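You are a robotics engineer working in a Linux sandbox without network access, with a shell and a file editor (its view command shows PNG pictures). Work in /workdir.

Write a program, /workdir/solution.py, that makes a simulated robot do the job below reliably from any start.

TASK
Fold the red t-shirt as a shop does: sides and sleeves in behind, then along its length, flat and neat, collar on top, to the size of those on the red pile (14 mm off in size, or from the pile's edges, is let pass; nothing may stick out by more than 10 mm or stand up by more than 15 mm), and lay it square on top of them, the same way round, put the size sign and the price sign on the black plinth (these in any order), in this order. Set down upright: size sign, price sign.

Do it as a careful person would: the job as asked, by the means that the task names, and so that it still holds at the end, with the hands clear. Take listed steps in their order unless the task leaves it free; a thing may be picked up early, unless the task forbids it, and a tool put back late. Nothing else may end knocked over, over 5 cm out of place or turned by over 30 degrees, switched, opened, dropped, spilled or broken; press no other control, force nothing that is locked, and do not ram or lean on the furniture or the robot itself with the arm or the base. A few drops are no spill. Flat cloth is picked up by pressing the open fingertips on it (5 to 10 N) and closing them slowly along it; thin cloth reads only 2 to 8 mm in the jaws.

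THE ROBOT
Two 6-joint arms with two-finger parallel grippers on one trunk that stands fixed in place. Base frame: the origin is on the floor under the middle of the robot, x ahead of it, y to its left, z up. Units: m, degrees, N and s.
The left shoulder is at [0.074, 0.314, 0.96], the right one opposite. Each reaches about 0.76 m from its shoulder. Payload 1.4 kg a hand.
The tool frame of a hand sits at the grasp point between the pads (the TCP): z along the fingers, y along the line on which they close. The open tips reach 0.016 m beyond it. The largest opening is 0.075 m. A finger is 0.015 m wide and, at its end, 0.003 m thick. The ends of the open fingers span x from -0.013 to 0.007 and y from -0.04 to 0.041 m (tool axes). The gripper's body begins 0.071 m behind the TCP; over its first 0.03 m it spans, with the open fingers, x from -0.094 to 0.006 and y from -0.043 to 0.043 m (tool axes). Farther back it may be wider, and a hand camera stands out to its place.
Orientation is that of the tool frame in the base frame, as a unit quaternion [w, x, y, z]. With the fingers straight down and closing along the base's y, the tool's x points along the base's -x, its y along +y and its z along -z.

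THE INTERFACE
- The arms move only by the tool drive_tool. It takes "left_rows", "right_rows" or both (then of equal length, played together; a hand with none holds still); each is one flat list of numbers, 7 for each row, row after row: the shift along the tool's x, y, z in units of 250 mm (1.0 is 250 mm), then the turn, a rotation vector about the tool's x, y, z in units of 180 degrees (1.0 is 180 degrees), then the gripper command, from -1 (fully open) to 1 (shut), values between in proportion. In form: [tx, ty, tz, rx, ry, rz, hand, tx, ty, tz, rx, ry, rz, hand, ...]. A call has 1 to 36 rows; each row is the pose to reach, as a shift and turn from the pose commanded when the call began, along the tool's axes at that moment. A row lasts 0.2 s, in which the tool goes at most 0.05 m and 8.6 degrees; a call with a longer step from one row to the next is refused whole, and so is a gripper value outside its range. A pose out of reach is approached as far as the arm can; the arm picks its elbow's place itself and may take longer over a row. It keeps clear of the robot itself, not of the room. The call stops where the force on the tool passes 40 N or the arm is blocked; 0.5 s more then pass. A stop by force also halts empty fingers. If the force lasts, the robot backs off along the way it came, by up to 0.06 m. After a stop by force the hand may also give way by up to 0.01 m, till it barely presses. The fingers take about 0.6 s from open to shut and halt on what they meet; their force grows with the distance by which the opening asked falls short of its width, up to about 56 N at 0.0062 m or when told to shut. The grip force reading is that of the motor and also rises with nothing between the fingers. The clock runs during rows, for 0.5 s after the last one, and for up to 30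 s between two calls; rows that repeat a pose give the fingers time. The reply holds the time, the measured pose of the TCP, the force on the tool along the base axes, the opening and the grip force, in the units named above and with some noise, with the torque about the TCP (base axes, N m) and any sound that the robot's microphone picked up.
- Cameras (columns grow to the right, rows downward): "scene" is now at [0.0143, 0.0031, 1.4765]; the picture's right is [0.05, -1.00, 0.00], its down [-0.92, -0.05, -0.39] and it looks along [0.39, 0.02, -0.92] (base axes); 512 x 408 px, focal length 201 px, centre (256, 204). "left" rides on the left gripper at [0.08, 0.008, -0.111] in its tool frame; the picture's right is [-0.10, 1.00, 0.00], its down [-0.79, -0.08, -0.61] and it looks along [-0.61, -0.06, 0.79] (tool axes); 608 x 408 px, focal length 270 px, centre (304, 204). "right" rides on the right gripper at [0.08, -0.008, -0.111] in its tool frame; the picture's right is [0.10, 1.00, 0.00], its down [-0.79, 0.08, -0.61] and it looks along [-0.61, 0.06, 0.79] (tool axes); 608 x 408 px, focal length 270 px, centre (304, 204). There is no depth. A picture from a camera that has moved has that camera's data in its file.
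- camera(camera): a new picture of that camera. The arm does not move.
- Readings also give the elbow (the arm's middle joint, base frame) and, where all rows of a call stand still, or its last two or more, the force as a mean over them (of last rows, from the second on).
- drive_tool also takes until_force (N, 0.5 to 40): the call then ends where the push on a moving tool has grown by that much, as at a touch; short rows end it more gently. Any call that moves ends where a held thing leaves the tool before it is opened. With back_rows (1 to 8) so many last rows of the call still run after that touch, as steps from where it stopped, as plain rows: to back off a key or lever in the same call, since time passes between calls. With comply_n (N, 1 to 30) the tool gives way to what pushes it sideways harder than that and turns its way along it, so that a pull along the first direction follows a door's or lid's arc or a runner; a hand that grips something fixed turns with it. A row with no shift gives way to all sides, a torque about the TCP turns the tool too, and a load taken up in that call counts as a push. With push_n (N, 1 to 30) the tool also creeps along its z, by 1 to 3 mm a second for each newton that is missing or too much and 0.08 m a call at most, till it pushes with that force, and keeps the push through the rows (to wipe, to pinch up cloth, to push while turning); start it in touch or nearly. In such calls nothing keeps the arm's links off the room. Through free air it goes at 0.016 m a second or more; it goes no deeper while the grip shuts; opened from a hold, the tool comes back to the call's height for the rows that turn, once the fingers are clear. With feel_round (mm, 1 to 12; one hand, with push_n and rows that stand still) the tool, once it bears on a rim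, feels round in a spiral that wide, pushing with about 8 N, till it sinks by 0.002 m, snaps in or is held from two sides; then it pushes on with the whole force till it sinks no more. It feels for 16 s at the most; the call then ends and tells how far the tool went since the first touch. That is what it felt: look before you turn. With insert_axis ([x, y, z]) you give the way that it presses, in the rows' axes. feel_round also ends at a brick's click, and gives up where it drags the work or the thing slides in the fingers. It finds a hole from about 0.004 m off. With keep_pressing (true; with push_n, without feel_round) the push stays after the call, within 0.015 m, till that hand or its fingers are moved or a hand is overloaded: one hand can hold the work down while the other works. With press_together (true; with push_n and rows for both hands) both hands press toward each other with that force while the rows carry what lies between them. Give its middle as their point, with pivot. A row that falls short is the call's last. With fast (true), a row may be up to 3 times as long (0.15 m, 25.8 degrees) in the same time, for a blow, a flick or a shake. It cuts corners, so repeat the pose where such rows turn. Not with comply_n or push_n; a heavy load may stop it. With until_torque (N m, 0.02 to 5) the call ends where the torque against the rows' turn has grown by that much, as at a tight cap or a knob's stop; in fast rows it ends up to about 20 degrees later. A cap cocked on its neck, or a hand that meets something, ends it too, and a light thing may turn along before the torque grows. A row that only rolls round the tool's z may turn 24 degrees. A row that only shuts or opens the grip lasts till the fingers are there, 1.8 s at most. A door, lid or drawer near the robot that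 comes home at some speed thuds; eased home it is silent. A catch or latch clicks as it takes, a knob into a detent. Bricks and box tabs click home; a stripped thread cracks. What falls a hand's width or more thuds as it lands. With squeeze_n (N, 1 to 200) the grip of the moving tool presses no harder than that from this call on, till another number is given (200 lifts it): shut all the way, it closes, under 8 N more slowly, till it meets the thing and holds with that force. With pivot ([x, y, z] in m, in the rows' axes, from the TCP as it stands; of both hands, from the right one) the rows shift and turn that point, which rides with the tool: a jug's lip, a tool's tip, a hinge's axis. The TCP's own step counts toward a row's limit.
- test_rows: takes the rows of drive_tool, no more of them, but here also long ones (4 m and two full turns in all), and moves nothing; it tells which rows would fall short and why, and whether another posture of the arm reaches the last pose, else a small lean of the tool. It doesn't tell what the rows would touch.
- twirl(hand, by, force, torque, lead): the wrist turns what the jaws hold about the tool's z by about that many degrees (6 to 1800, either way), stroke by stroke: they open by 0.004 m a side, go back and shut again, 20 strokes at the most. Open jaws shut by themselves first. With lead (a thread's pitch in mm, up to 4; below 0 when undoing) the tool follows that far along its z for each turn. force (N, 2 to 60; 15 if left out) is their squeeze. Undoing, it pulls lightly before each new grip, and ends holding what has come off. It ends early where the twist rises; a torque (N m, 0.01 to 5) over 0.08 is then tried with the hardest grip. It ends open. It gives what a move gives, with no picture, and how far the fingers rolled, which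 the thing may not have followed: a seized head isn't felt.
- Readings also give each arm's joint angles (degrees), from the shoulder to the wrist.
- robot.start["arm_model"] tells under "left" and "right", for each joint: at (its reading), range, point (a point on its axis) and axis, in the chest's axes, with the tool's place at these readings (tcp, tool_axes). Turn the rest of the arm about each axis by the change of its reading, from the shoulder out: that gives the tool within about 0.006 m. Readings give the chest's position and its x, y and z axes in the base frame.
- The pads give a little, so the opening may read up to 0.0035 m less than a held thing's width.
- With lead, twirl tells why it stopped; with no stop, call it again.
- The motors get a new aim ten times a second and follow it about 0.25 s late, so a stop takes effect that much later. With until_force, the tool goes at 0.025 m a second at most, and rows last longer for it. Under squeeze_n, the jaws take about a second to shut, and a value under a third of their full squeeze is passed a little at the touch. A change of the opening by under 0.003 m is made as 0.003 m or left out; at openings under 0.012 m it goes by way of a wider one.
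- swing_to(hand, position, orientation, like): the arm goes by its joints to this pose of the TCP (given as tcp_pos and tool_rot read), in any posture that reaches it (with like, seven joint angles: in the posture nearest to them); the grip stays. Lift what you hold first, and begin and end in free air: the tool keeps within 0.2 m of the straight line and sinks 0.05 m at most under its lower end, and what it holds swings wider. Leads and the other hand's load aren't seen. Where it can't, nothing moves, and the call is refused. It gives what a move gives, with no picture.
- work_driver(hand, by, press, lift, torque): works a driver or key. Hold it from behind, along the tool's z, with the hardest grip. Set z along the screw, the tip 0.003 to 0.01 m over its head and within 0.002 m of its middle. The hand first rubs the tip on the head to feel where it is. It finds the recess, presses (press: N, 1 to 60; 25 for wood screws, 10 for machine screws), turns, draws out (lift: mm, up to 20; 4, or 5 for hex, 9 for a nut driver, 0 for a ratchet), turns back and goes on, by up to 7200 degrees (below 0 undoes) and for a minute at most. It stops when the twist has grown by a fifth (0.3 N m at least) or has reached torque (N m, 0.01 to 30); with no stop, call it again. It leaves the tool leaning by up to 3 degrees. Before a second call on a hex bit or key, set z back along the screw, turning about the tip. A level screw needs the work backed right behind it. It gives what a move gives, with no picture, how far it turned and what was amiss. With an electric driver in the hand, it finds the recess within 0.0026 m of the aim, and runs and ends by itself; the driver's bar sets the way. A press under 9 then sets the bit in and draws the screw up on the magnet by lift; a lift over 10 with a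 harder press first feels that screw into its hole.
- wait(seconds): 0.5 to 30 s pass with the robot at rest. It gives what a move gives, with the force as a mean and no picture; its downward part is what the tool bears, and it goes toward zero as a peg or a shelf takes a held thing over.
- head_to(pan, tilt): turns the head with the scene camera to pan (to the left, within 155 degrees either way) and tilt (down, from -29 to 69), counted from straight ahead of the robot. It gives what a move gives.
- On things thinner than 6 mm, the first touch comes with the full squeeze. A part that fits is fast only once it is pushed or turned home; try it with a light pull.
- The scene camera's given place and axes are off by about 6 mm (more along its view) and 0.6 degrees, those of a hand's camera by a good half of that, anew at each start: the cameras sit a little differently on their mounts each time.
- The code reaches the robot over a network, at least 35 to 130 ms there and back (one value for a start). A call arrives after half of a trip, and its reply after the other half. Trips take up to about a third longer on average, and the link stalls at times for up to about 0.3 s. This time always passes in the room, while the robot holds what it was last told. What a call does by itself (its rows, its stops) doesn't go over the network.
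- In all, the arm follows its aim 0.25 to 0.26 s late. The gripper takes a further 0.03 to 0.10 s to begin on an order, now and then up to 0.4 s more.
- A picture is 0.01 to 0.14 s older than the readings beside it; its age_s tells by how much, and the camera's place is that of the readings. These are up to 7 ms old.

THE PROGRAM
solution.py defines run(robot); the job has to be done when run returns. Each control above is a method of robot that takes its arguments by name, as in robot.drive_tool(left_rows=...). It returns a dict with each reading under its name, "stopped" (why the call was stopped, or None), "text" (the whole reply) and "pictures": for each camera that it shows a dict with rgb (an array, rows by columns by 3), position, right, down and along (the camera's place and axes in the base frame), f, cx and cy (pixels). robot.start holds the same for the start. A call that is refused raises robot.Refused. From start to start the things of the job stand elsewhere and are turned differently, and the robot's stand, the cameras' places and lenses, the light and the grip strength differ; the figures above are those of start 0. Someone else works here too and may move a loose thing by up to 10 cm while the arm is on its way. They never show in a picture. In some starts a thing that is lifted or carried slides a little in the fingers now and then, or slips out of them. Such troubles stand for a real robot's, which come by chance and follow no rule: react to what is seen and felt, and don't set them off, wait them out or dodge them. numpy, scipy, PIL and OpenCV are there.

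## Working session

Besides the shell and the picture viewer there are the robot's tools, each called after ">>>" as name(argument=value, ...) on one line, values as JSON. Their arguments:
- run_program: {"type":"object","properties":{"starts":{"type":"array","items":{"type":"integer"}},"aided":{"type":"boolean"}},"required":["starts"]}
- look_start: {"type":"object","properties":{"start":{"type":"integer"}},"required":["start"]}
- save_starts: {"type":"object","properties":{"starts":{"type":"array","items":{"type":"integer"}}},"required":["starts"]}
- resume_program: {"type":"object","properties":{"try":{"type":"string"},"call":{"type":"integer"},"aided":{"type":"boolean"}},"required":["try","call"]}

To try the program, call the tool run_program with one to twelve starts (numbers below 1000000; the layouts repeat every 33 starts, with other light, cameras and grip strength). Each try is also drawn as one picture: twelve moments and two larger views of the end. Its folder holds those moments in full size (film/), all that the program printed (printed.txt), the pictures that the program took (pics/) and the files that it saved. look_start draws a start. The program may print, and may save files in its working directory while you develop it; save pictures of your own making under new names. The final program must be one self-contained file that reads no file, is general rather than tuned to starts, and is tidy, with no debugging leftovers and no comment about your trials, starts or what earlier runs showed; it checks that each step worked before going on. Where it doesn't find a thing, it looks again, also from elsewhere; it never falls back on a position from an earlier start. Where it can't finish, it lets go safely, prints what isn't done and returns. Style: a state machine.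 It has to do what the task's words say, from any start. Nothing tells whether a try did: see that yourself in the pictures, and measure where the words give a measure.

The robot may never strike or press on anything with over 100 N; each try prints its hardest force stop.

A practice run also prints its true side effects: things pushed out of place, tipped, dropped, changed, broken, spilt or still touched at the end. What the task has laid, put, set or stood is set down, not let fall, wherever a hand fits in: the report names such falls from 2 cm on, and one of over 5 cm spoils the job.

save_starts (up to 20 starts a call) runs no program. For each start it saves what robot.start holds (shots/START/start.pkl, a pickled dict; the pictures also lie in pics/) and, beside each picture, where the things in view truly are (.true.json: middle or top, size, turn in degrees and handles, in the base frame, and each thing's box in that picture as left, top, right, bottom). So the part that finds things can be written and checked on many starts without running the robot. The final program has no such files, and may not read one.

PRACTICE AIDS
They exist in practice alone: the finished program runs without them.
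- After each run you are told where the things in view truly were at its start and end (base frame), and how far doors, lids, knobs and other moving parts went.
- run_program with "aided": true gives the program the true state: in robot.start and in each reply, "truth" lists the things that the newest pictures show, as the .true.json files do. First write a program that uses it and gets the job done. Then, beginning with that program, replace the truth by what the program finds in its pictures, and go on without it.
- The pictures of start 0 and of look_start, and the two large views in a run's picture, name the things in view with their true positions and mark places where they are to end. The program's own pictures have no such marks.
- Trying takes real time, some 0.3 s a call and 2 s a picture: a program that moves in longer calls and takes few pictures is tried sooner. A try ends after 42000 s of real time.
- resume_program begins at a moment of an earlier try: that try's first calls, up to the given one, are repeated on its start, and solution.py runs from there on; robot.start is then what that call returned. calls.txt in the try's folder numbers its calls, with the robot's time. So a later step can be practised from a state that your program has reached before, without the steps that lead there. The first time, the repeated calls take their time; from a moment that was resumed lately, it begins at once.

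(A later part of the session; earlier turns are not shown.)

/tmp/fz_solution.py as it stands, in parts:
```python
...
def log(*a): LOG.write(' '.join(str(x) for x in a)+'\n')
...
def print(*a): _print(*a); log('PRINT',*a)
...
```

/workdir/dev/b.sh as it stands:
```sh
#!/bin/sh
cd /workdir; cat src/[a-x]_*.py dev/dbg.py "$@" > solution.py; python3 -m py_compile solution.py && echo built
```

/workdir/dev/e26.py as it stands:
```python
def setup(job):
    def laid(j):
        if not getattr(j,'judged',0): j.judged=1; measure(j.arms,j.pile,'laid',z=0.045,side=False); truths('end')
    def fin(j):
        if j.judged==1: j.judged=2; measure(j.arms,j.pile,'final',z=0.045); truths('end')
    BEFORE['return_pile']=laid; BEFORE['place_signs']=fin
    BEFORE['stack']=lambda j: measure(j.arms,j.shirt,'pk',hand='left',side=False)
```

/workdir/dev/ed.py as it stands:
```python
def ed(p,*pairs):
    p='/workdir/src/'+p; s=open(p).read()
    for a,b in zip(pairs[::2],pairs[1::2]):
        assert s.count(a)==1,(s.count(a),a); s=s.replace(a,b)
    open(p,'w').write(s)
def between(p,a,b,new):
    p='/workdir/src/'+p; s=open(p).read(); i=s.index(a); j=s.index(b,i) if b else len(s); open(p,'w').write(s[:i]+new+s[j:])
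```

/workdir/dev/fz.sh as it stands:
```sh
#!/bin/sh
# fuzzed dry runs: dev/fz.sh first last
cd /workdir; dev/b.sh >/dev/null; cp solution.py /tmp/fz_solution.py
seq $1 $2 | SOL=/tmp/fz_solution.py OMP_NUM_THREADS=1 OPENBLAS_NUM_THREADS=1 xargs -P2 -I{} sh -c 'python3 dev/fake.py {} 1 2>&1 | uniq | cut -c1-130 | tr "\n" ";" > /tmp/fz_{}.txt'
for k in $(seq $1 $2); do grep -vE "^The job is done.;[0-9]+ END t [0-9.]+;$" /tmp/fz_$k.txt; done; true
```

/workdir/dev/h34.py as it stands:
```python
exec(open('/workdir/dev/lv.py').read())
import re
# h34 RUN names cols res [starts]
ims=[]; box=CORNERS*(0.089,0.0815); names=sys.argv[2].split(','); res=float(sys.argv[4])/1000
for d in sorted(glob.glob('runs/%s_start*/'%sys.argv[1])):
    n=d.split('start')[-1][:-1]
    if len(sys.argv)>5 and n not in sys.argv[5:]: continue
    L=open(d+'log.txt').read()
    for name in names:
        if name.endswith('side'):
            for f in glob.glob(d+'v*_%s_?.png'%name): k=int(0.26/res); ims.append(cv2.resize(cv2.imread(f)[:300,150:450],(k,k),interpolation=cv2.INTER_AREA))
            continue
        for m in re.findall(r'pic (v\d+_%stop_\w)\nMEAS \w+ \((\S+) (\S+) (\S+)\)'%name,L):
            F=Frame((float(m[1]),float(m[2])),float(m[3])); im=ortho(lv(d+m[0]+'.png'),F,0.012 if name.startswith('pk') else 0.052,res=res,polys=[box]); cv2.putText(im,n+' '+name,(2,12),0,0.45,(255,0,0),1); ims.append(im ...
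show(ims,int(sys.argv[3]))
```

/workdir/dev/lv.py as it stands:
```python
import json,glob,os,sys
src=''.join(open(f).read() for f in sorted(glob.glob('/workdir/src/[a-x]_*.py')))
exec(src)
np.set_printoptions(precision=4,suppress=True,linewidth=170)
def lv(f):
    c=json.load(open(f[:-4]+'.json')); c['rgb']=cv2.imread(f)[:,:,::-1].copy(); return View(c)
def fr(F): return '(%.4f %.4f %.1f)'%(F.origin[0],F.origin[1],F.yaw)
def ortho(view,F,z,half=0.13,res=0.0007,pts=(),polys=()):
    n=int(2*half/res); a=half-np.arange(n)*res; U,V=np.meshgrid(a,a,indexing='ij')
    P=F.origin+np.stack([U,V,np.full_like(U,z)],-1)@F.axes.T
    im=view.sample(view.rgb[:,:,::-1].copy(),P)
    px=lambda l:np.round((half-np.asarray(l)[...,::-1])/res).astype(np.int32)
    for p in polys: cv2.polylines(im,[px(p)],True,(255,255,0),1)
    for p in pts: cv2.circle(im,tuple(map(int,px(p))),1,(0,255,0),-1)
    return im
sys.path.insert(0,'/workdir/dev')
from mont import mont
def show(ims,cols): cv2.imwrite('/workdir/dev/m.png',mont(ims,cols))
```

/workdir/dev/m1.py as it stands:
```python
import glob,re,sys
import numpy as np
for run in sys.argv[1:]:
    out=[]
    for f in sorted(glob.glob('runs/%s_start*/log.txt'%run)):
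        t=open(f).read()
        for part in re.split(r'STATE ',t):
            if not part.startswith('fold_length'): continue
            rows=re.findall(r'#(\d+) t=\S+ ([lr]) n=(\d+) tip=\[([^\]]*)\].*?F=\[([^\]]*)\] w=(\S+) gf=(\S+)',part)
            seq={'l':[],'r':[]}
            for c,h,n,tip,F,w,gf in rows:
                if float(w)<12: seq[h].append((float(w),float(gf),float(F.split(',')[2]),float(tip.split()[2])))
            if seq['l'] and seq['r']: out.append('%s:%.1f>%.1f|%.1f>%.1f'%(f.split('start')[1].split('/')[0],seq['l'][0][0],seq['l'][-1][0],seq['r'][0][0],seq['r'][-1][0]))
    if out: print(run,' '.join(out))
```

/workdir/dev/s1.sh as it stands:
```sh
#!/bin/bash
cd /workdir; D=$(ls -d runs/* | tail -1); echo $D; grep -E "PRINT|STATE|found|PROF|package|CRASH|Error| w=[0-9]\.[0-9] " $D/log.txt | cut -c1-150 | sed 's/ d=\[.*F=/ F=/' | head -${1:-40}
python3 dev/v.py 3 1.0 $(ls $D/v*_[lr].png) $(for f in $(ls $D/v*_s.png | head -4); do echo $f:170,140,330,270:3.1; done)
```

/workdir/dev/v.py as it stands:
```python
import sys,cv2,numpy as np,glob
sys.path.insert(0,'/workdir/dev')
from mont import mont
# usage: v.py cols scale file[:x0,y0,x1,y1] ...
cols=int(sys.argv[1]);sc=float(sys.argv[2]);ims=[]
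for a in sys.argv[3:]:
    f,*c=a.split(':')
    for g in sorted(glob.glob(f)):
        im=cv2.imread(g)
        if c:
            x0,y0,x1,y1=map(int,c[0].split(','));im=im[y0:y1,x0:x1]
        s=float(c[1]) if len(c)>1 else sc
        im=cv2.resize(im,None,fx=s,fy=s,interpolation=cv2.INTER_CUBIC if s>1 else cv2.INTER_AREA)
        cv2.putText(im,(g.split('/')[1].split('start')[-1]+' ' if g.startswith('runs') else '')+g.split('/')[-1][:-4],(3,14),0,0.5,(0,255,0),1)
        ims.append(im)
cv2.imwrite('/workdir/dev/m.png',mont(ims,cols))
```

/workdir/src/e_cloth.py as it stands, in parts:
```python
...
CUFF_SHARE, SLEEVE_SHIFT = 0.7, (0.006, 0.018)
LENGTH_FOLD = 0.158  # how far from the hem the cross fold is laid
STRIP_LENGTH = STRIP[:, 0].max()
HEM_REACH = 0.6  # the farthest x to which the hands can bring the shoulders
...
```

```bash
cd /workdir && dev/s1.sh
```

```text
runs/111_start30018
STATE fold_length call 3 t 303.2 shirt (0.6300 -0.0200 176.0) pile (0.5425 -0.4373 -28.9)
  found (0.6443 -0.0155 175.5)
  PROF fold_length    L   71   74   74   73   75   75   73 | R   64   76   76   75   73   73   73 | W  135  150  150  148  148  148  146
  #4 t=305.5 l n=2 tip=[339.4  69.6  17.7] F=[4.4, -2.2, -3.1] w=2.0 gf=5.6 wall=37   
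  #4 t=305.5 r n=2 tip=[325.9 -50.1  17.7] F=[2.8, 1.3, -1.4] w=4.1 gf=18.5 wall=37   
PRINT fold_length: the fingers caught too little cloth
  #5 t=306.2 r n=1 tip=[325.9 -50.1  14.7] F=[1.1, -1.5, 2.3] w=4.1 gf=18.3 wall=42 {'until_force': 25}  
  #8 t=309.8 l n=1 tip=[339.1  69.7  13.8] F=[-0.6, 0.5, 2.4] w=2.0 gf=5.5 wall=61 {'until_force': 25}  
STATE fold_length call 14 t 328.6 shirt (0.6443 -0.0155 175.5) pile (0.5425 -0.4373 -28.9)
  found (0.6392 -0.0106 176.9)
  PROF fold_length    L   73   75   75   74   75   75   72 | R   71   72   74   75   74   77   70 | W  144  147  149  149  149  152  142
  #20 t=348.1 l n=6 tip=[326.2  50.3   3.1] F=[-3.3, 10.7, 11.3] w=3.1 gf=17.1 wall=112   
  #20 t=348.1 r n=6 tip=[323.1 -30.5   4. ] F=[-3.7, -12.2, 14.7] w=3.1 gf=20.0 wall=112   
  #23 t=349.8 l n=5 tip=[291.   55.7  25.3] F=[3.6, -1.1, -3.2] w=3.1 gf=15.7 wall=125   
  #23 t=349.8 r n=5 tip=[284.7 -32.5  23.4] F=[5.1, 3.2, -4.0] w=3.1 gf=20.2 wall=125   
  #24 t=355.1 l n=23 tip=[605.9  41.6  30.6] F=[-12.9, 5.0, 2.0] w=3.1 gf=15.7 wall=178   
  #24 t=355.1 r n=23 tip=[592.9 -51.7  27.9] F=[-6.3, -2.9, -0.6] w=3.1 gf=19.9 wall=178   
STATE line_up call 30 t 370.2 shirt (0.5312 -0.0047 -3.1) pile (0.5425 -0.4373 -28.9)
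  package (0.5405 -0.0063 -3.8) want (0.5312 -0.0047 -3.1) size [168. 166.]
```

View /workdir/dev/m.png

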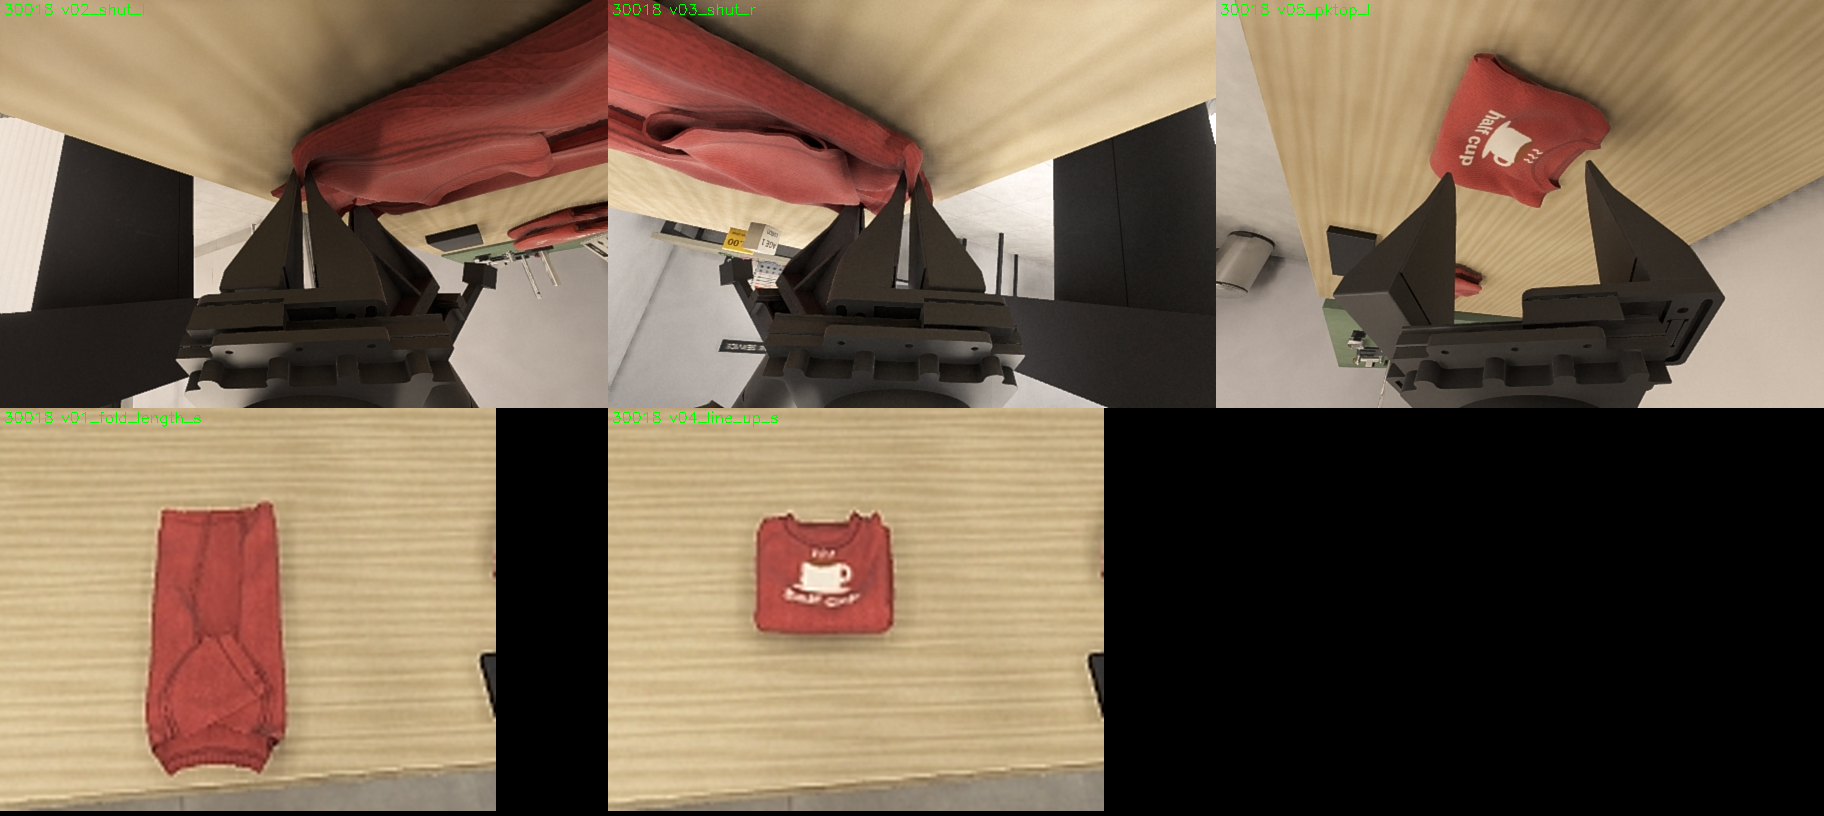

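```bash
cd /workdir && diff -r old/src096 src; dev/b.sh dev/e26.py
```

```text
diff -r old/src096/e_cloth.py src/e_cloth.py
6c6
< HOLDS_CLOTH = 0.001  # the jaws read more than this with cloth between them
---
> HOLDS_CLOTH, HOLDS_LAYERS = 0.001, 0.0022  # the jaws read more than this with cloth, or folded cloth, between them
9,10c9,10
< def holding(arms, hands):
<     return all(arms.width(hand) > HOLDS_CLOTH for hand in hands)
---
> def holding(arms, hands, least=HOLDS_CLOTH):
>     return all(arms.width(hand) > least for hand in hands)
13c13
< def pinch(arms, grips, opening=PINCH_OPENING, force=PINCH_FORCE):
---
> def pinch(arms, grips, opening=PINCH_OPENING, least=HOLDS_CLOTH):
16,17c16,17
<     Each hand's grip is a point on the edge, the direction into the cloth and the hand's attitude. If only one of two
<     hands misses, the other keeps its hold while that one tries again, pressing harder.
---
>     Each hand's grip is a point on the edge, the direction into the cloth and the hand's attitude. If a hand catches
>     less than `least`, the hands back off the table, where opening would rumple the cloth.
24c24
<     arms.bear_down(list(grips), force)
---
>     arms.bear_down(list(grips), PINCH_FORCE)
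28,33c28,30
<     missed = {hand: grip for hand, grip in grips.items() if not holding(arms, [hand])}
<     if len(missed) == len(grips):
<         raise Failed("the fingers did not catch the cloth")
<     if missed:
<         arms.rise(list(missed), 0.05, opening=opening)
<         pinch(arms, missed, opening, 1.4 * force)
---
>     if not holding(arms, grips, least):
>         arms.shift({hand: 0.018 * UP - 0.008 * inward for hand, (_, inward, _) in grips.items()}, speed=0.06)
>         raise Failed("the fingers caught too little cloth")
88d84
< HOLDS_PACKAGE = 0.0025
190,192c186,188
<         inward = SIGN[hand] * rot[:, 1]
<         grips[hand] = (corner + 0.002 * inward - 0.006 * turn("z", yaw)[:, 0], inward, rot)
<     pinch(arms, grips, 0.034)
---
>         ahead, left, _ = turn("z", yaw).T
>         grips[hand] = (corner - 0.003 * ahead, SIGN[hand] * left, rot)
>     pinch(arms, grips, 0.034, HOLDS_LAYERS)
252c248
<     if any(arms.width(hand) < HOLDS_PACKAGE or hem_left_behind(arms, hand, package) for hand in HANDS):
---
>     if not holding(arms, HANDS, HOLDS_LAYERS) or any(hem_left_behind(arms, hand, package) for hand in HANDS):
built
```

>>> run_program(starts=[4101,4104,4107,4110,4113,4116,4119,4122,4125,4128,4131,4132], aided=true)

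```text
start 4101: the program ran to its end; ended at 630 s after 310 calls; force stops 0; side effects: none; picture: runs/112_start4101/film.png
truly, at the start (base frame, m): red t-shirt middle [0.483, -0.062, 0.742], its own corners (two of the hem, then the upper outer ends) [[0.304, -0.202, 0.742], [0.297, 0.067, 0.745], [0.564, 0.149, 0.743], [0.576, -0.269, 0.743]], the middle of its top edge [0.643, -0.057, 0.742], 100% lying open; size sign middle [0.389, 0.121, 0.761], turned -124.0 degrees; black plinth top [0.365, -0.44, 0.755], turned -90.0 degrees; price sign middle [0.585, 0.33, 0.761], turned -101.0 degrees; folded red t-shirt middle [0.56, -0.39, 0.77], turned -73.0 degrees; folded red t-shirt middle [0.557, -0.383, 0.75], turned -76.0 degrees
truly, at the end (base frame, m): red t-shirt middle [0.544, -0.388, 0.79], its own corners (two of the hem, then the upper outer ends) [[0.607, -0.37, 0.79], [0.618, -0.416, 0.793], [0.542, -0.34, 0.794], [0.575, -0.417, 0.787]], the middle of its top edge [0.63, -0.399, 0.782], 29% lying open; size sign middle [0.357, -0.399, 0.776], turned 89.0 degrees; black plinth top [0.365, -0.44, 0.755], turned -90.0 degrees; price sign middle [0.357, -0.484, 0.776], turned -91.0 degrees
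The job is done.

start 4104: the program ran to its end; ended at 601 s after 289 calls; force stops 0; side effects: none; picture: runs/112_start4104/film.png
truly, at the start (base frame, m): red t-shirt middle [0.472, 0.08, 0.742], its own corners (two of the hem, then the upper outer ends) [[0.332, -0.098, 0.742], [0.261, 0.162, 0.745], [0.502, 0.305, 0.743], [0.612, -0.099, 0.743]], the middle of its top edge [0.628, 0.122, 0.742], 100% lying open; size sign middle [0.324, 0.356, 0.761], turned -120.0 degrees; black plinth top [0.315, -0.29, 0.755], turned -90.0 degrees; price sign middle [0.452, 0.443, 0.761], turned -40.0 degrees; folded red t-shirt middle [0.466, -0.319, 0.77], turned -82.0 degrees; folded red t-shirt middle [0.464, -0.312, 0.75], turned -85.0 degrees
truly, at the end (base frame, m): red t-shirt middle [0.461, -0.316, 0.791], its own corners (two of the hem, then the upper outer ends) [[0.527, -0.303, 0.791], [0.516, -0.341, 0.789], [0.487, -0.269, 0.794], [0.468, -0.35, 0.785]], the middle of its top edge [0.543, -0.315, 0.782], 27% lying open; size sign middle [0.319, -0.332, 0.776], turned 91.0 degrees; black plinth top [0.315, -0.29, 0.755], turned -90.0 degrees; price sign middle [0.318, -0.244, 0.776], turned -90.0 degrees; folded red t-shirt middle [0.47, -0.315, 0.77], turned -91.0 degrees; folded red t-shirt middle [0.468, -0.317, 0.75], turned -90.0 degrees
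The job is done.

start 4107: the program ran to its end; ended at 632 s after 308 calls; force stops 0; side effects: none; picture: runs/112_start4107/film.png
truly, at the start (base frame, m): red t-shirt middle [0.465, 0.016, 0.742], its own corners (two of the hem, then the upper outer ends) [[0.294, -0.133, 0.742], [0.272, 0.136, 0.745], [0.535, 0.232, 0.743], [0.569, -0.185, 0.743]], the middle of its top edge [0.625, 0.029, 0.742], 100% lying open; size sign middle [0.387, 0.221, 0.761], turned -12.0 degrees; black plinth top [0.315, -0.34, 0.755], turned -90.0 degrees; price sign middle [0.313, 0.262, 0.761], turned 66.0 degrees
truly, at the end (base frame, m): red t-shirt middle [0.454, -0.412, 0.791], its own corners (two of the hem, then the upper outer ends) [[0.518, -0.419, 0.79], [0.514, -0.464, 0.789], [0.474, -0.361, 0.794], [0.46, -0.44, 0.785]], the middle of its top edge [0.537, -0.438, 0.782], 29% lying open; size sign middle [0.313, -0.302, 0.776], turned -87.0 degrees; black plinth top [0.315, -0.34, 0.755], turned -90.0 degrees; price sign middle [0.317, -0.385, 0.776], turned 93.0 degrees; folded red t-shirt middle [0.462, -0.416, 0.77], turned -103.0 degrees; folded red t-shirt middle [0.459, -0.426, 0.75], turned -101.0 degrees
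The job is done.

start 4110: the program ran to its end; ended at 685 s after 337 calls; force stops 0; side effects: none; picture: runs/112_start4110/film.png
truly, at the start (base frame, m): red t-shirt middle [0.509, -0.09, 0.742], its own corners (two of the hem, then the upper outer ends) [[0.317, -0.212, 0.742], [0.337, 0.057, 0.745], [0.611, 0.112, 0.743], [0.581, -0.305, 0.743]], the middle of its top edge [0.669, -0.102, 0.742], 100% lying open; size sign middle [0.367, 0.215, 0.761], turned 1.0 degrees; black plinth top [0.365, -0.44, 0.755], turned -90.0 degrees; price sign middle [0.372, 0.287, 0.761], turned 145.0 degrees; folded red t-shirt middle [0.52, -0.454, 0.77], turned -72.0 degrees; folded red t-shirt middle [0.517, -0.447, 0.75], turned -75.0 degrees
truly, at the end (base frame, m): red t-shirt middle [0.508, -0.457, 0.791], its own corners (two of the hem, then the upper outer ends) [[0.562, -0.452, 0.789], [0.578, -0.48, 0.792], [0.51, -0.407, 0.795], [0.526, -0.483, 0.786]], the middle of its top edge [0.598, -0.458, 0.784], 29% lying open; size sign middle [0.36, -0.396, 0.776], turned -92.0 degrees; black plinth top [0.365, -0.44, 0.755], turned -90.0 degrees; price sign middle [0.358, -0.481, 0.776], turned 89.0 degrees; folded red t-shirt middle [0.524, -0.452, 0.77], turned -87.0 degrees; folded red t-shirt middle [0.524, -0.452, 0.75], turned -85.0 degrees
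The job is done.

start 4113: the program ran to its end; ended at 693 s after 330 calls; force stops 0; side effects: none; picture: runs/112_start4113/film.png
truly, at the start (base frame, m): red t-shirt middle [0.547, -0.03, 0.742], its own corners (two of the hem, then the upper outer ends) [[0.382, -0.186, 0.742], [0.349, 0.081, 0.745], [0.608, 0.189, 0.743], [0.659, -0.226, 0.743]], the middle of its top edge [0.706, -0.01, 0.742], 100% lying open; size sign middle [0.392, 0.349, 0.761], turned -58.0 degrees; black plinth top [0.365, -0.39, 0.755], turned -90.0 degrees; price sign middle [0.339, 0.271, 0.761], turned 123.0 degrees; folded red t-shirt middle [0.546, -0.441, 0.77], turned -119.0 degrees; folded red t-shirt middle [0.543, -0.437, 0.75], turned -121.0 degrees
truly, at the end (base frame, m): red t-shirt middle [0.536, -0.435, 0.791], its own corners (two of the hem, then the upper outer ends) [[0.6, -0.444, 0.79], [0.588, -0.495, 0.79], [0.568, -0.41, 0.794], [0.528, -0.463, 0.787]], the middle of its top edge [0.613, -0.475, 0.782], 29% lying open; size sign middle [0.362, -0.431, 0.776], turned -89.0 degrees; black plinth top [0.365, -0.39, 0.755], turned -90.0 degrees; price sign middle [0.364, -0.342, 0.776], turned 88.0 degrees; folded red t-shirt middle [0.543, -0.439, 0.77], turned -113.0 degrees
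The job is done.

start 4116: the program ran to its end; ended at 620 s after 307 calls; force stops 0; side effects: none; picture: runs/112_start4116/film.png
truly, at the start (base frame, m): red t-shirt middle [0.551, -0.027, 0.742], its own corners (two of the hem, then the upper outer ends) [[0.386, -0.182, 0.742], [0.354, 0.085, 0.745], [0.613, 0.191, 0.743], [0.662, -0.224, 0.743]], the middle of its top edge [0.71, -0.008, 0.742], 100% lying open; size sign middle [0.398, 0.3, 0.761], turned 91.0 degrees; black plinth top [0.365, -0.39, 0.755], turned -90.0 degrees; price sign middle [0.441, 0.371, 0.761], turned 8.0 degrees; folded red t-shirt middle [0.567, -0.373, 0.77], turned -63.0 degrees; folded red t-shirt middle [0.562, -0.367, 0.75], turned -66.0 degrees
truly, at the end (base frame, m): red t-shirt middle [0.555, -0.371, 0.791], its own corners (two of the hem, then the upper outer ends) [[0.62, -0.34, 0.796], [0.622, -0.38, 0.793], [0.576, -0.329, 0.794], [0.569, -0.397, 0.785]], the middle of its top edge [0.636, -0.353, 0.782], 29% lying open; size sign middle [0.368, -0.346, 0.776], turned 93.0 degrees; black plinth top [0.365, -0.39, 0.755], turned -90.0 degrees; price sign middle [0.37, -0.434, 0.776], turned -87.0 degrees
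The job is done.

start 4119: the program ran to its end; ended at 624 s after 293 calls; force stops 0; side effects: none; picture: runs/112_start4119/film.png
truly, at the start (base frame, m): red t-shirt middle [0.43, 0.1, 0.742], its own corners (two of the hem, then the upper outer ends) [[0.253, -0.042, 0.742], [0.242, 0.227, 0.745], [0.509, 0.312, 0.743], [0.526, -0.105, 0.743]], the middle of its top edge [0.59, 0.106, 0.742], 100% lying open; size sign middle [0.378, 0.377, 0.761], turned -127.0 degrees; black plinth top [0.315, -0.29, 0.755], turned -90.0 degrees; price sign middle [0.451, 0.371, 0.761], turned -50.0 degrees; folded red t-shirt middle [0.523, -0.279, 0.77], turned -107.0 degrees; folded red t-shirt middle [0.52, -0.282, 0.75], turned -109.0 degrees
truly, at the end (base frame, m): red t-shirt middle [0.51, -0.278, 0.791], its own corners (two of the hem, then the upper outer ends) [[0.574, -0.281, 0.79], [0.565, -0.322, 0.79], [0.537, -0.229, 0.796], [0.518, -0.314, 0.785]], the middle of its top edge [0.586, -0.308, 0.782], 28% lying open; size sign middle [0.31, -0.25, 0.776], turned 90.0 degrees; black plinth top [0.315, -0.29, 0.755], turned -90.0 degrees; price sign middle [0.311, -0.334, 0.776], turned -89.0 degrees
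The job is done.

start 4122: the program ran to its end; ended at 745 s after 338 calls; force stops 0; side effects: none; picture: runs/112_start4122/film.png
truly, at the start (base frame, m): red t-shirt middle [0.474, 0.036, 0.742], its own corners (two of the hem, then the upper outer ends) [[0.286, -0.092, 0.742], [0.297, 0.177, 0.745], [0.569, 0.241, 0.743], [0.553, -0.177, 0.743]], the middle of its top edge [0.634, 0.029, 0.742], 100% lying open; size sign middle [0.47, 0.286, 0.761], turned -9.0 degrees; black plinth top [0.365, -0.34, 0.755], turned -90.0 degrees; price sign middle [0.569, 0.391, 0.761], turned 51.0 degrees
truly, at the end (base frame, m): red t-shirt middle [0.488, -0.439, 0.791], its own corners (two of the hem, then the upper outer ends) [[0.549, -0.44, 0.79], [0.549, -0.477, 0.79], [0.501, -0.381, 0.794], [0.525, -0.475, 0.788]], the middle of its top edge [0.569, -0.453, 0.782], 28% lying open; size sign middle [0.349, -0.383, 0.776], turned 89.0 degrees; black plinth top [0.365, -0.34, 0.755], turned -90.0 degrees; price sign middle [0.364, -0.296, 0.776], turned -93.0 degrees; folded red t-shirt middle [0.497, -0.441, 0.77], turned -97.0 degrees; folded red t-shirt middle [0.493, -0.446, 0.75], turned -95.0 degrees
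The job is done.

start 4125: the program ran to its end; ended at 626 s after 300 calls; force stops 0; side effects: none; picture: runs/112_start4125/film.png
truly, at the start (base frame, m): red t-shirt middle [0.572, 0.029, 0.742], its own corners (two of the hem, then the upper outer ends) [[0.392, -0.109, 0.742], [0.387, 0.16, 0.745], [0.655, 0.24, 0.743], [0.663, -0.179, 0.743]], the middle of its top edge [0.732, 0.032, 0.742], 100% lying open; size sign middle [0.403, 0.256, 0.761], turned -17.0 degrees; black plinth top [0.415, -0.34, 0.755], turned -90.0 degrees; price sign middle [0.531, 0.432, 0.761], turned -111.0 degrees; folded red t-shirt middle [0.573, -0.278, 0.77], turned -105.0 degrees; folded red t-shirt middle [0.57, -0.282, 0.75], turned -108.0 degrees
truly, at the end (base frame, m): red t-shirt middle [0.549, -0.271, 0.791], its own corners (two of the hem, then the upper outer ends) [[0.614, -0.277, 0.791], [0.595, -0.322, 0.793], [0.574, -0.218, 0.795], [0.563, -0.308, 0.785]], the middle of its top edge [0.625, -0.302, 0.782], 28% lying open; size sign middle [0.414, -0.386, 0.776], turned -91.0 degrees; black plinth top [0.415, -0.34, 0.755], turned -90.0 degrees; price sign middle [0.403, -0.3, 0.776], turned 87.0 degrees
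The job is done.

start 4128: the program ran to its end; ended at 613 s after 294 calls; force stops 0; side effects: none; picture: runs/112_start4128/film.png
truly, at the start (base frame, m): red t-shirt middle [0.45, 0.018, 0.742], its own corners (two of the hem, then the upper outer ends) [[0.262, -0.109, 0.742], [0.274, 0.16, 0.745], [0.546, 0.223, 0.743], [0.528, -0.195, 0.743]], the middle of its top edge [0.61, 0.011, 0.742], 100% lying open; size sign middle [0.302, 0.262, 0.761], turned 51.0 degrees; black plinth top [0.315, -0.39, 0.755], turned -90.0 degrees; price sign middle [0.414, 0.347, 0.761], turned 16.0 degrees; folded red t-shirt middle [0.567, -0.352, 0.77], turned -86.0 degrees; folded red t-shirt middle [0.566, -0.347, 0.75], turned -88.0 degrees
truly, at the end (base frame, m): red t-shirt middle [0.561, -0.35, 0.791], its own corners (two of the hem, then the upper outer ends) [[0.627, -0.334, 0.79], [0.621, -0.374, 0.79], [0.58, -0.312, 0.795], [0.56, -0.372, 0.785]], the middle of its top edge [0.652, -0.353, 0.781], 29% lying open; size sign middle [0.321, -0.354, 0.776], turned -90.0 degrees; black plinth top [0.315, -0.39, 0.755], turned -90.0 degrees; price sign middle [0.32, -0.438, 0.776], turned -88.0 degrees
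The job is done.

start 4131: the program ran to its end; ended at 641 s after 318 calls; force stops 0; side effects: none; picture: runs/112_start4131/film.png
truly, at the start (base frame, m): red t-shirt middle [0.447, -0.099, 0.742], its own corners (two of the hem, then the upper outer ends) [[0.254, -0.215, 0.742], [0.279, 0.053, 0.745], [0.555, 0.101, 0.743], [0.515, -0.315, 0.743]], the middle of its top edge [0.608, -0.114, 0.742], 100% lying open; size sign middle [0.339, 0.141, 0.761], turned 160.0 degrees; black plinth top [0.315, -0.44, 0.755], turned -90.0 degrees; price sign middle [0.385, 0.23, 0.761], turned 163.0 degrees; folded red t-shirt middle [0.579, -0.403, 0.77], turned -81.0 degrees; folded red t-shirt middle [0.577, -0.396, 0.75], turned -84.0 degrees
truly, at the end (base frame, m): red t-shirt middle [0.554, -0.397, 0.791], its own corners (two of the hem, then the upper outer ends) [[0.617, -0.381, 0.791], [0.619, -0.425, 0.789], [0.574, -0.353, 0.793], [0.555, -0.422, 0.789]], the middle of its top edge [0.643, -0.388, 0.782], 28% lying open; size sign middle [0.317, -0.396, 0.776], turned 90.0 degrees; black plinth top [0.315, -0.44, 0.755], turned -90.0 degrees; price sign middle [0.318, -0.483, 0.776], turned 90.0 degrees
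The job is done.

start 4132: the program ran to its end; ended at 667 s after 329 calls; force stops 0; side effects: none; picture: runs/112_start4132/film.png
truly, at the start (base frame, m): red t-shirt middle [0.538, -0.023, 0.742], its own corners (two of the hem, then the upper outer ends) [[0.35, -0.15, 0.742], [0.364, 0.119, 0.744], [0.635, 0.181, 0.743], [0.616, -0.236, 0.743]], the middle of its top edge [0.698, -0.031, 0.742], 100% lying open; size sign middle [0.366, 0.262, 0.761], turned 30.0 degrees; black plinth top [0.365, -0.44, 0.755], turned -90.0 degrees; price sign middle [0.405, 0.138, 0.761], turned 33.0 degrees; folded red t-shirt middle [0.583, -0.371, 0.77], turned -101.0 degrees; folded red t-shirt middle [0.58, -0.375, 0.75], turned -103.0 degrees
truly, at the end (base frame, m): red t-shirt middle [0.563, -0.374, 0.791], its own corners (two of the hem, then the upper outer ends) [[0.623, -0.382, 0.791], [0.614, -0.406, 0.79], [0.589, -0.329, 0.794], [0.557, -0.393, 0.785]], the middle of its top edge [0.646, -0.401, 0.782], 28% lying open; size sign middle [0.359, -0.489, 0.776], turned -91.0 degrees; black plinth top [0.365, -0.44, 0.755], turned -90.0 degrees; price sign middle [0.359, -0.403, 0.776], turned -91.0 degrees
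The job is done.
```

```bash
cd /workdir && R=$(ls runs | tail -1 | cut -c1-3); python3 dev/m1.py $R; for f in runs/${R}_*/log.txt; do grep -o "size \[[0-9][^]]*\]$" $f | tail -1 | tr '\n' ' '; done; python3 dev/h34.py $R pk,final 6 0.8
```

```text
112 4101:4.2>3.3|2.7>2.7 4104:2.5>2.5|3.2>2.9 4107:3.9>3.3|3.6>3.6 4110:3.9>3.6|3.4>3.2 4113:3.2>2.9|3.2>2.9 4116:3.3>3.2|3.7>3.3 4119:3.7>3.2|3.2>3.0 4122:3.0>3.0|3.5>3.2 4125:3.6>3.3|3.6>3.3 4128:3.6>3.2|4.1>3.8 4131:3.6>3.4|3.6>3.6 4132:4.4>4.0|2.5>2.3
size [170. 167.] size [169. 161.] size [163. 165.] size [163. 162.] size [177. 161.] size [165. 160.] size [165. 165.] size [167. 157.] size [165. 164.] size [168. 166.] size [173. 165.] size [169. 171.] 
```

View /workdir/dev/m.png

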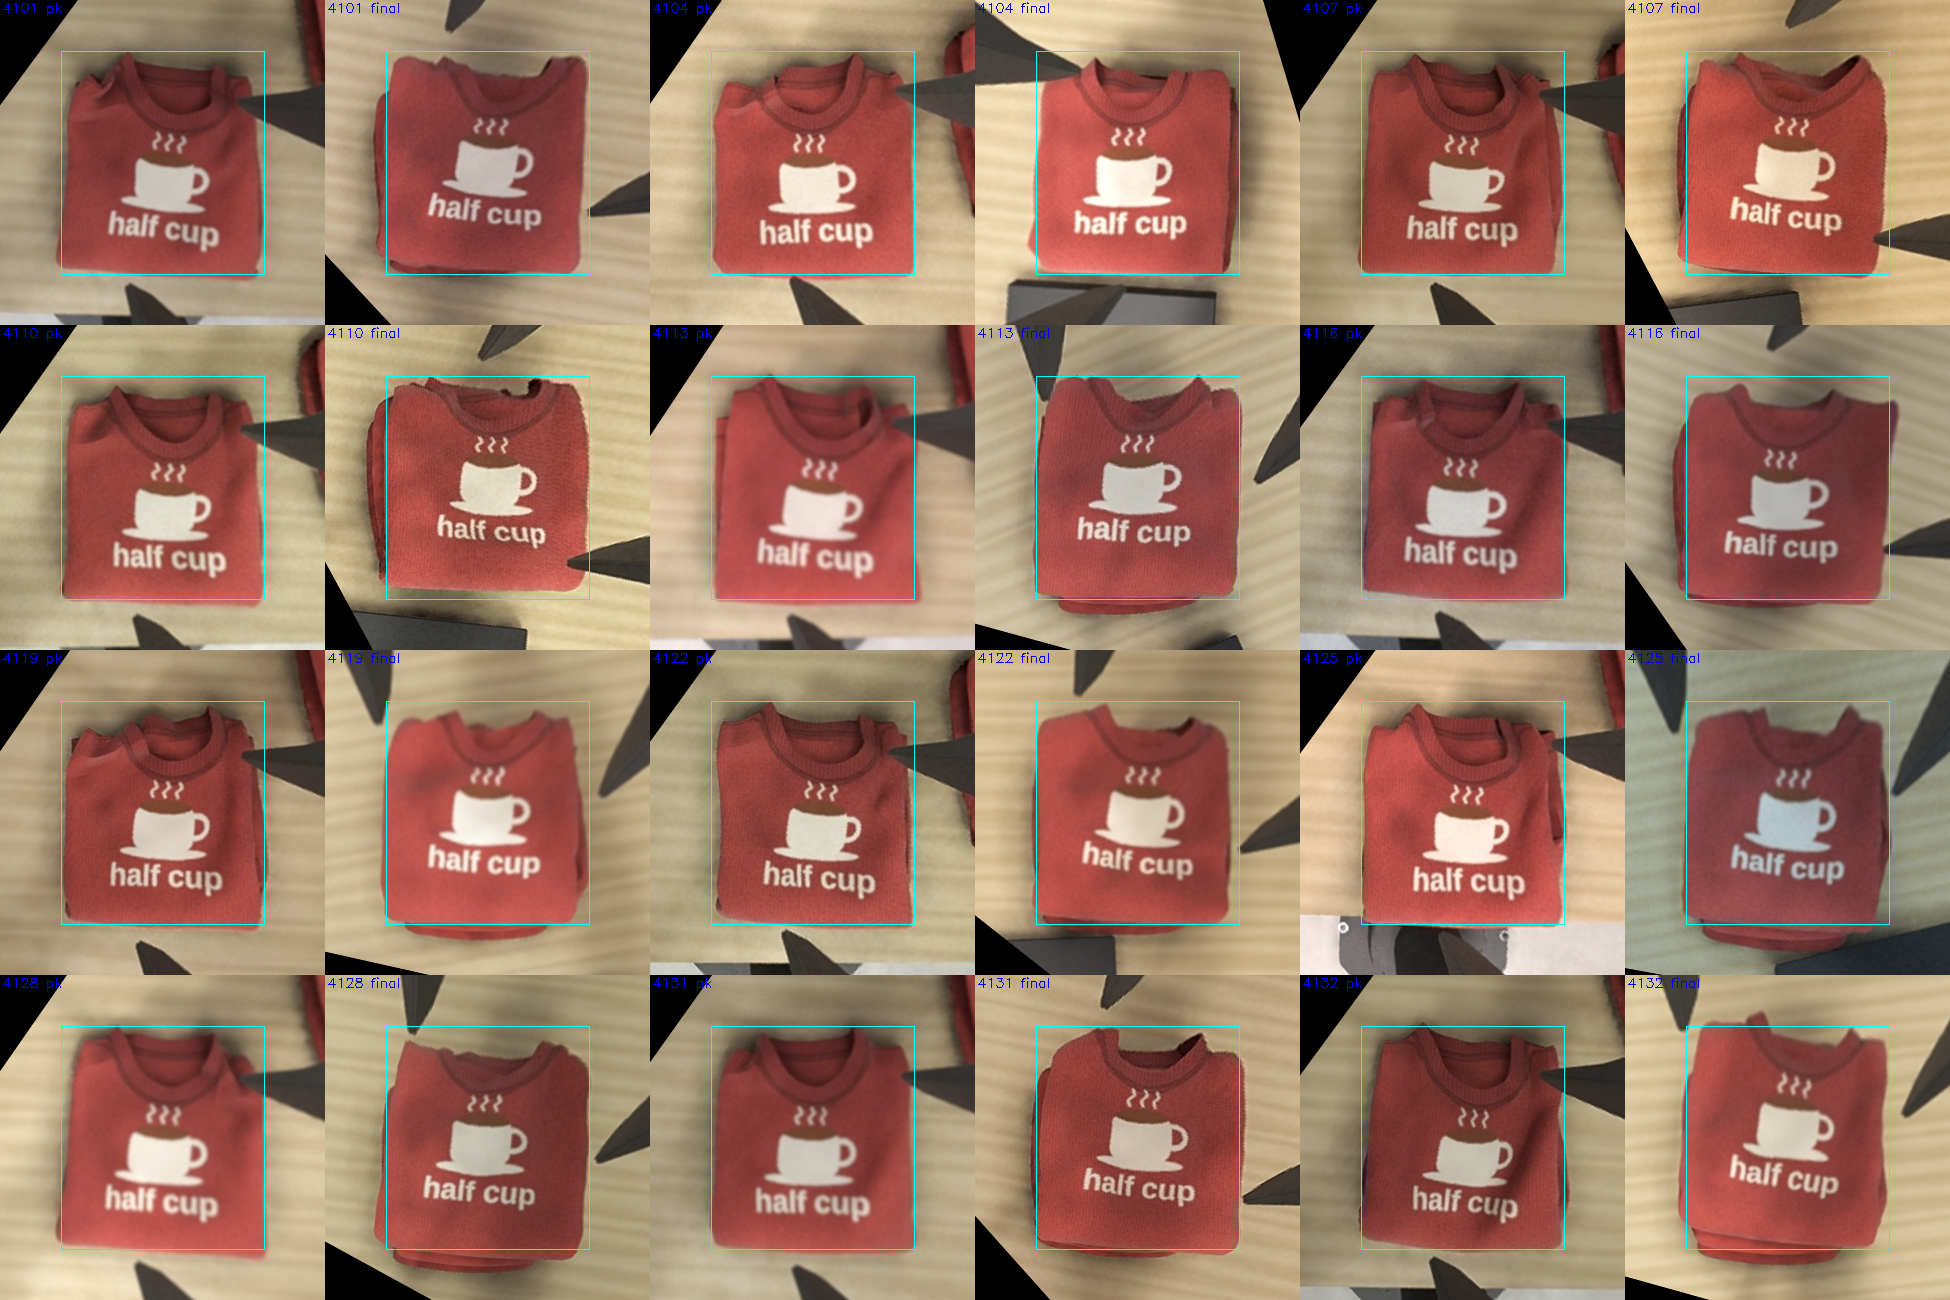

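```bash
cd /workdir && cat > dev/m4.py <<'EOF'
import glob,re,sys,ast
import numpy as np
np.set_printoptions(precision=0,suppress=True,linewidth=170)
for run in sys.argv[1:]:
    out=[]
    for f in sorted(glob.glob('runs/%s_start*/log.txt'%run)):
        t=open(f).read()
        pk=re.findall(r'package \((\S+) (\S+) (\S+)\) .* size \[(\d+)\. (\d+)',t)
        if not pk: continue
        row=[float(pk[0][3]),float(pk[-1][3])]
        for name in ('pk','laid','final'):
            m=re.findall(r'MEAS %s .* size \[\[ *(\d+)'%name,t); row.append(float(m[0]) if m else np.nan)
        for tag,yaw in (('fold_length',pk[0][2]),('line_up',pk[-1][2]),('end',(re.findall(r'MEAS final \(\S+ \S+ (\S+)\)',t) or [0])[0])):
            m=re.findall(r'TRUE %s shirt (\[.*?\]) top (\S+) own (\[\[.*?\]\]) neck (\[.*?\])'%tag,t)
            if not m: row+=[np.nan]*2; continue
            c,top,own,neck=[np.array(ast.literal_eval(x)) for x in m[-1]]; a=np.radians(float(yaw)); d=np.array([np.cos(a),np.sin(a),0])*1000
            row+=[(neck-c)@d,(neck-own.mean(0))@d]
        out.append(row)
    out=np.array(out); print(run)
    for n,c in zip('size0 size1 measpk laid final neck-c neck-hem lu:neck-c neck-hem end:neck-c neck-hem'.split(),out.T): print('  %-11s %6.1f'%(n,np.nanmedian(c)),c)
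EOF
python3 dev/m4.py 089 096 112
```

```text
089
  size0        174.0 [179. 176. 175. 164. 169. 175. 169. 178. 176. 173. 173. 170.]
  size1        173.5 [177. 176. 174. 168. 166. 179. 169. 168. 174. 173. 175. 168.]
  measpk       213.5 [214. 201. 216. 217. 181. 214. 214. 213. 194. 217. 186. 213.]
  laid         186.5 [194. 195. 186. 187. 176. 190. 186. 195. 184. 183. 184. 196.]
  final        184.5 [191. 196. 180. 185. 169. 189. 183. 192. 182. 181. 184. 211.]
  neck-c        89.8 [91. 91. 90. 87. 85. 93. 89. 90. 92. 89. 88. 91.]
  neck-hem      26.4 [28. 27. 25. 23. 22. 34. 21. 35. 26. 32. 29. 26.]
  lu:neck-c     89.7 [90. 91. 90. 88. 86. 93. 89. 88. 91. 89. 89. 90.]
  neck-hem      26.0 [26. 28. 26. 23. 23. 33. 20. 33. 25. 32. 30. 24.]
  end:neck-c    88.6 [86. 90. 92. 83. 88. 92. 89. 83. 93. 85. 90. 82.]
  neck-hem      28.0 [22. 30. 27. 18. 24. 34. 19. 29. 29. 29. 32. 17.]
096
  size0        176.5 [179. 176. 169. 177. 178. 178. 176. 174. 173. 180. 173. 179.]
  size1        174.0 [176. 173. 169. 170. 171. 176. 175. 175. 173. 177. 171. 175.]
  measpk       211.0 [215. 201. 213. 215. 184. 214. 184. 184. 191. 209. 216. 215.]
  laid         189.0 [195. 194. 190. 184. 188. 191. 182. 182. 179. 191. 181. 192.]
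  final        187.0 [197. 195. 187. 176. 187. 206. 174. 176. 176. 190. 179. 191.]
  neck-c        89.5 [89. 91. 90. 85. 81. 92. 75. 89. 90. 92. 88. 91.]
  neck-hem      30.1 [33. 30. 30. 32. 21. 31.  4. 27. 31. 23. 21. 30.]
  lu:neck-c     89.5 [88. 90. 90. 85. 88. 91. 75. 89. 91. 90. 88. 91.]
  neck-hem      28.4 [33. 29. 28. 33. 28. 30.  5. 28. 30. 22. 20. 30.]
  end:neck-c    86.0 [88. 86. 90. 79. 84. 87. 86. 79. 93. 83. 75. 90.]
  neck-hem      25.6 [34. 28. 26. 30. 21. 25. 18. 16. 31. 16.  6. 31.]
112
  size0        167.5 [169. 170. 161. 163. 171. 170. 161. 166. 163. 168. 173. 167.]
  size1        167.5 [170. 169. 163. 163. 177. 165. 165. 167. 165. 168. 173. 169.]
  measpk       214.0 [217. 192. 181. 206. 217. 214. 217. 207. 214. 219. 215. 214.]
  laid         187.0 [184. 180. 188. 177. 186. 188. 179. 185. 193. 188. 191. 198.]
  final        180.0 [174. 171. 177. 168. 187. 175. 179. 181. 190. 181. 181. 198.]
  neck-c        88.5 [88. 89. 82. 88. 89. 89. 89. 81. 87. 93. 92. 88.]
  neck-hem      24.2 [23. 29. 15. 25. 24. 24. 28. 18. 24. 29. 28. 32.]
  lu:neck-c     88.0 [88. 90. 83. 88. 88. 88. 88. 84. 87. 92. 92. 88.]
  neck-hem      25.0 [23. 29. 15. 26. 23. 23. 26. 22. 24. 29. 27. 31.]
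  end:neck-c    84.7 [84. 82. 86. 89. 87. 83. 81. 81. 81. 90. 89. 86.]
  neck-hem      20.5 [17. 22. 20. 29. 20. 16. 17. 20. 20. 28. 27. 28.]
```

```bash
cd /workdir && python3 - <<'EOF'
exec(open('/workdir/dev/ed.py').read())
ed('e_cloth.py','corner - 0.003 * ahead,','corner - SHOULDER_GRIP[hand] * ahead,',
'''LENGTH_FOLD = 0.158  # how far from the hem the cross fold is laid
''','''LENGTH_FOLD = 0.155  # how far from the hem the cross fold is laid
SHOULDER_GRIP = {"left": 0.003, "right": 0.0055}  # how far outside a shoulder's corner the fingertips close
''')
EOF
dev/fz.sh 0 32 | cut -c1-300 | head -5; dev/b.sh dev/e26.py
```

```text
built
```

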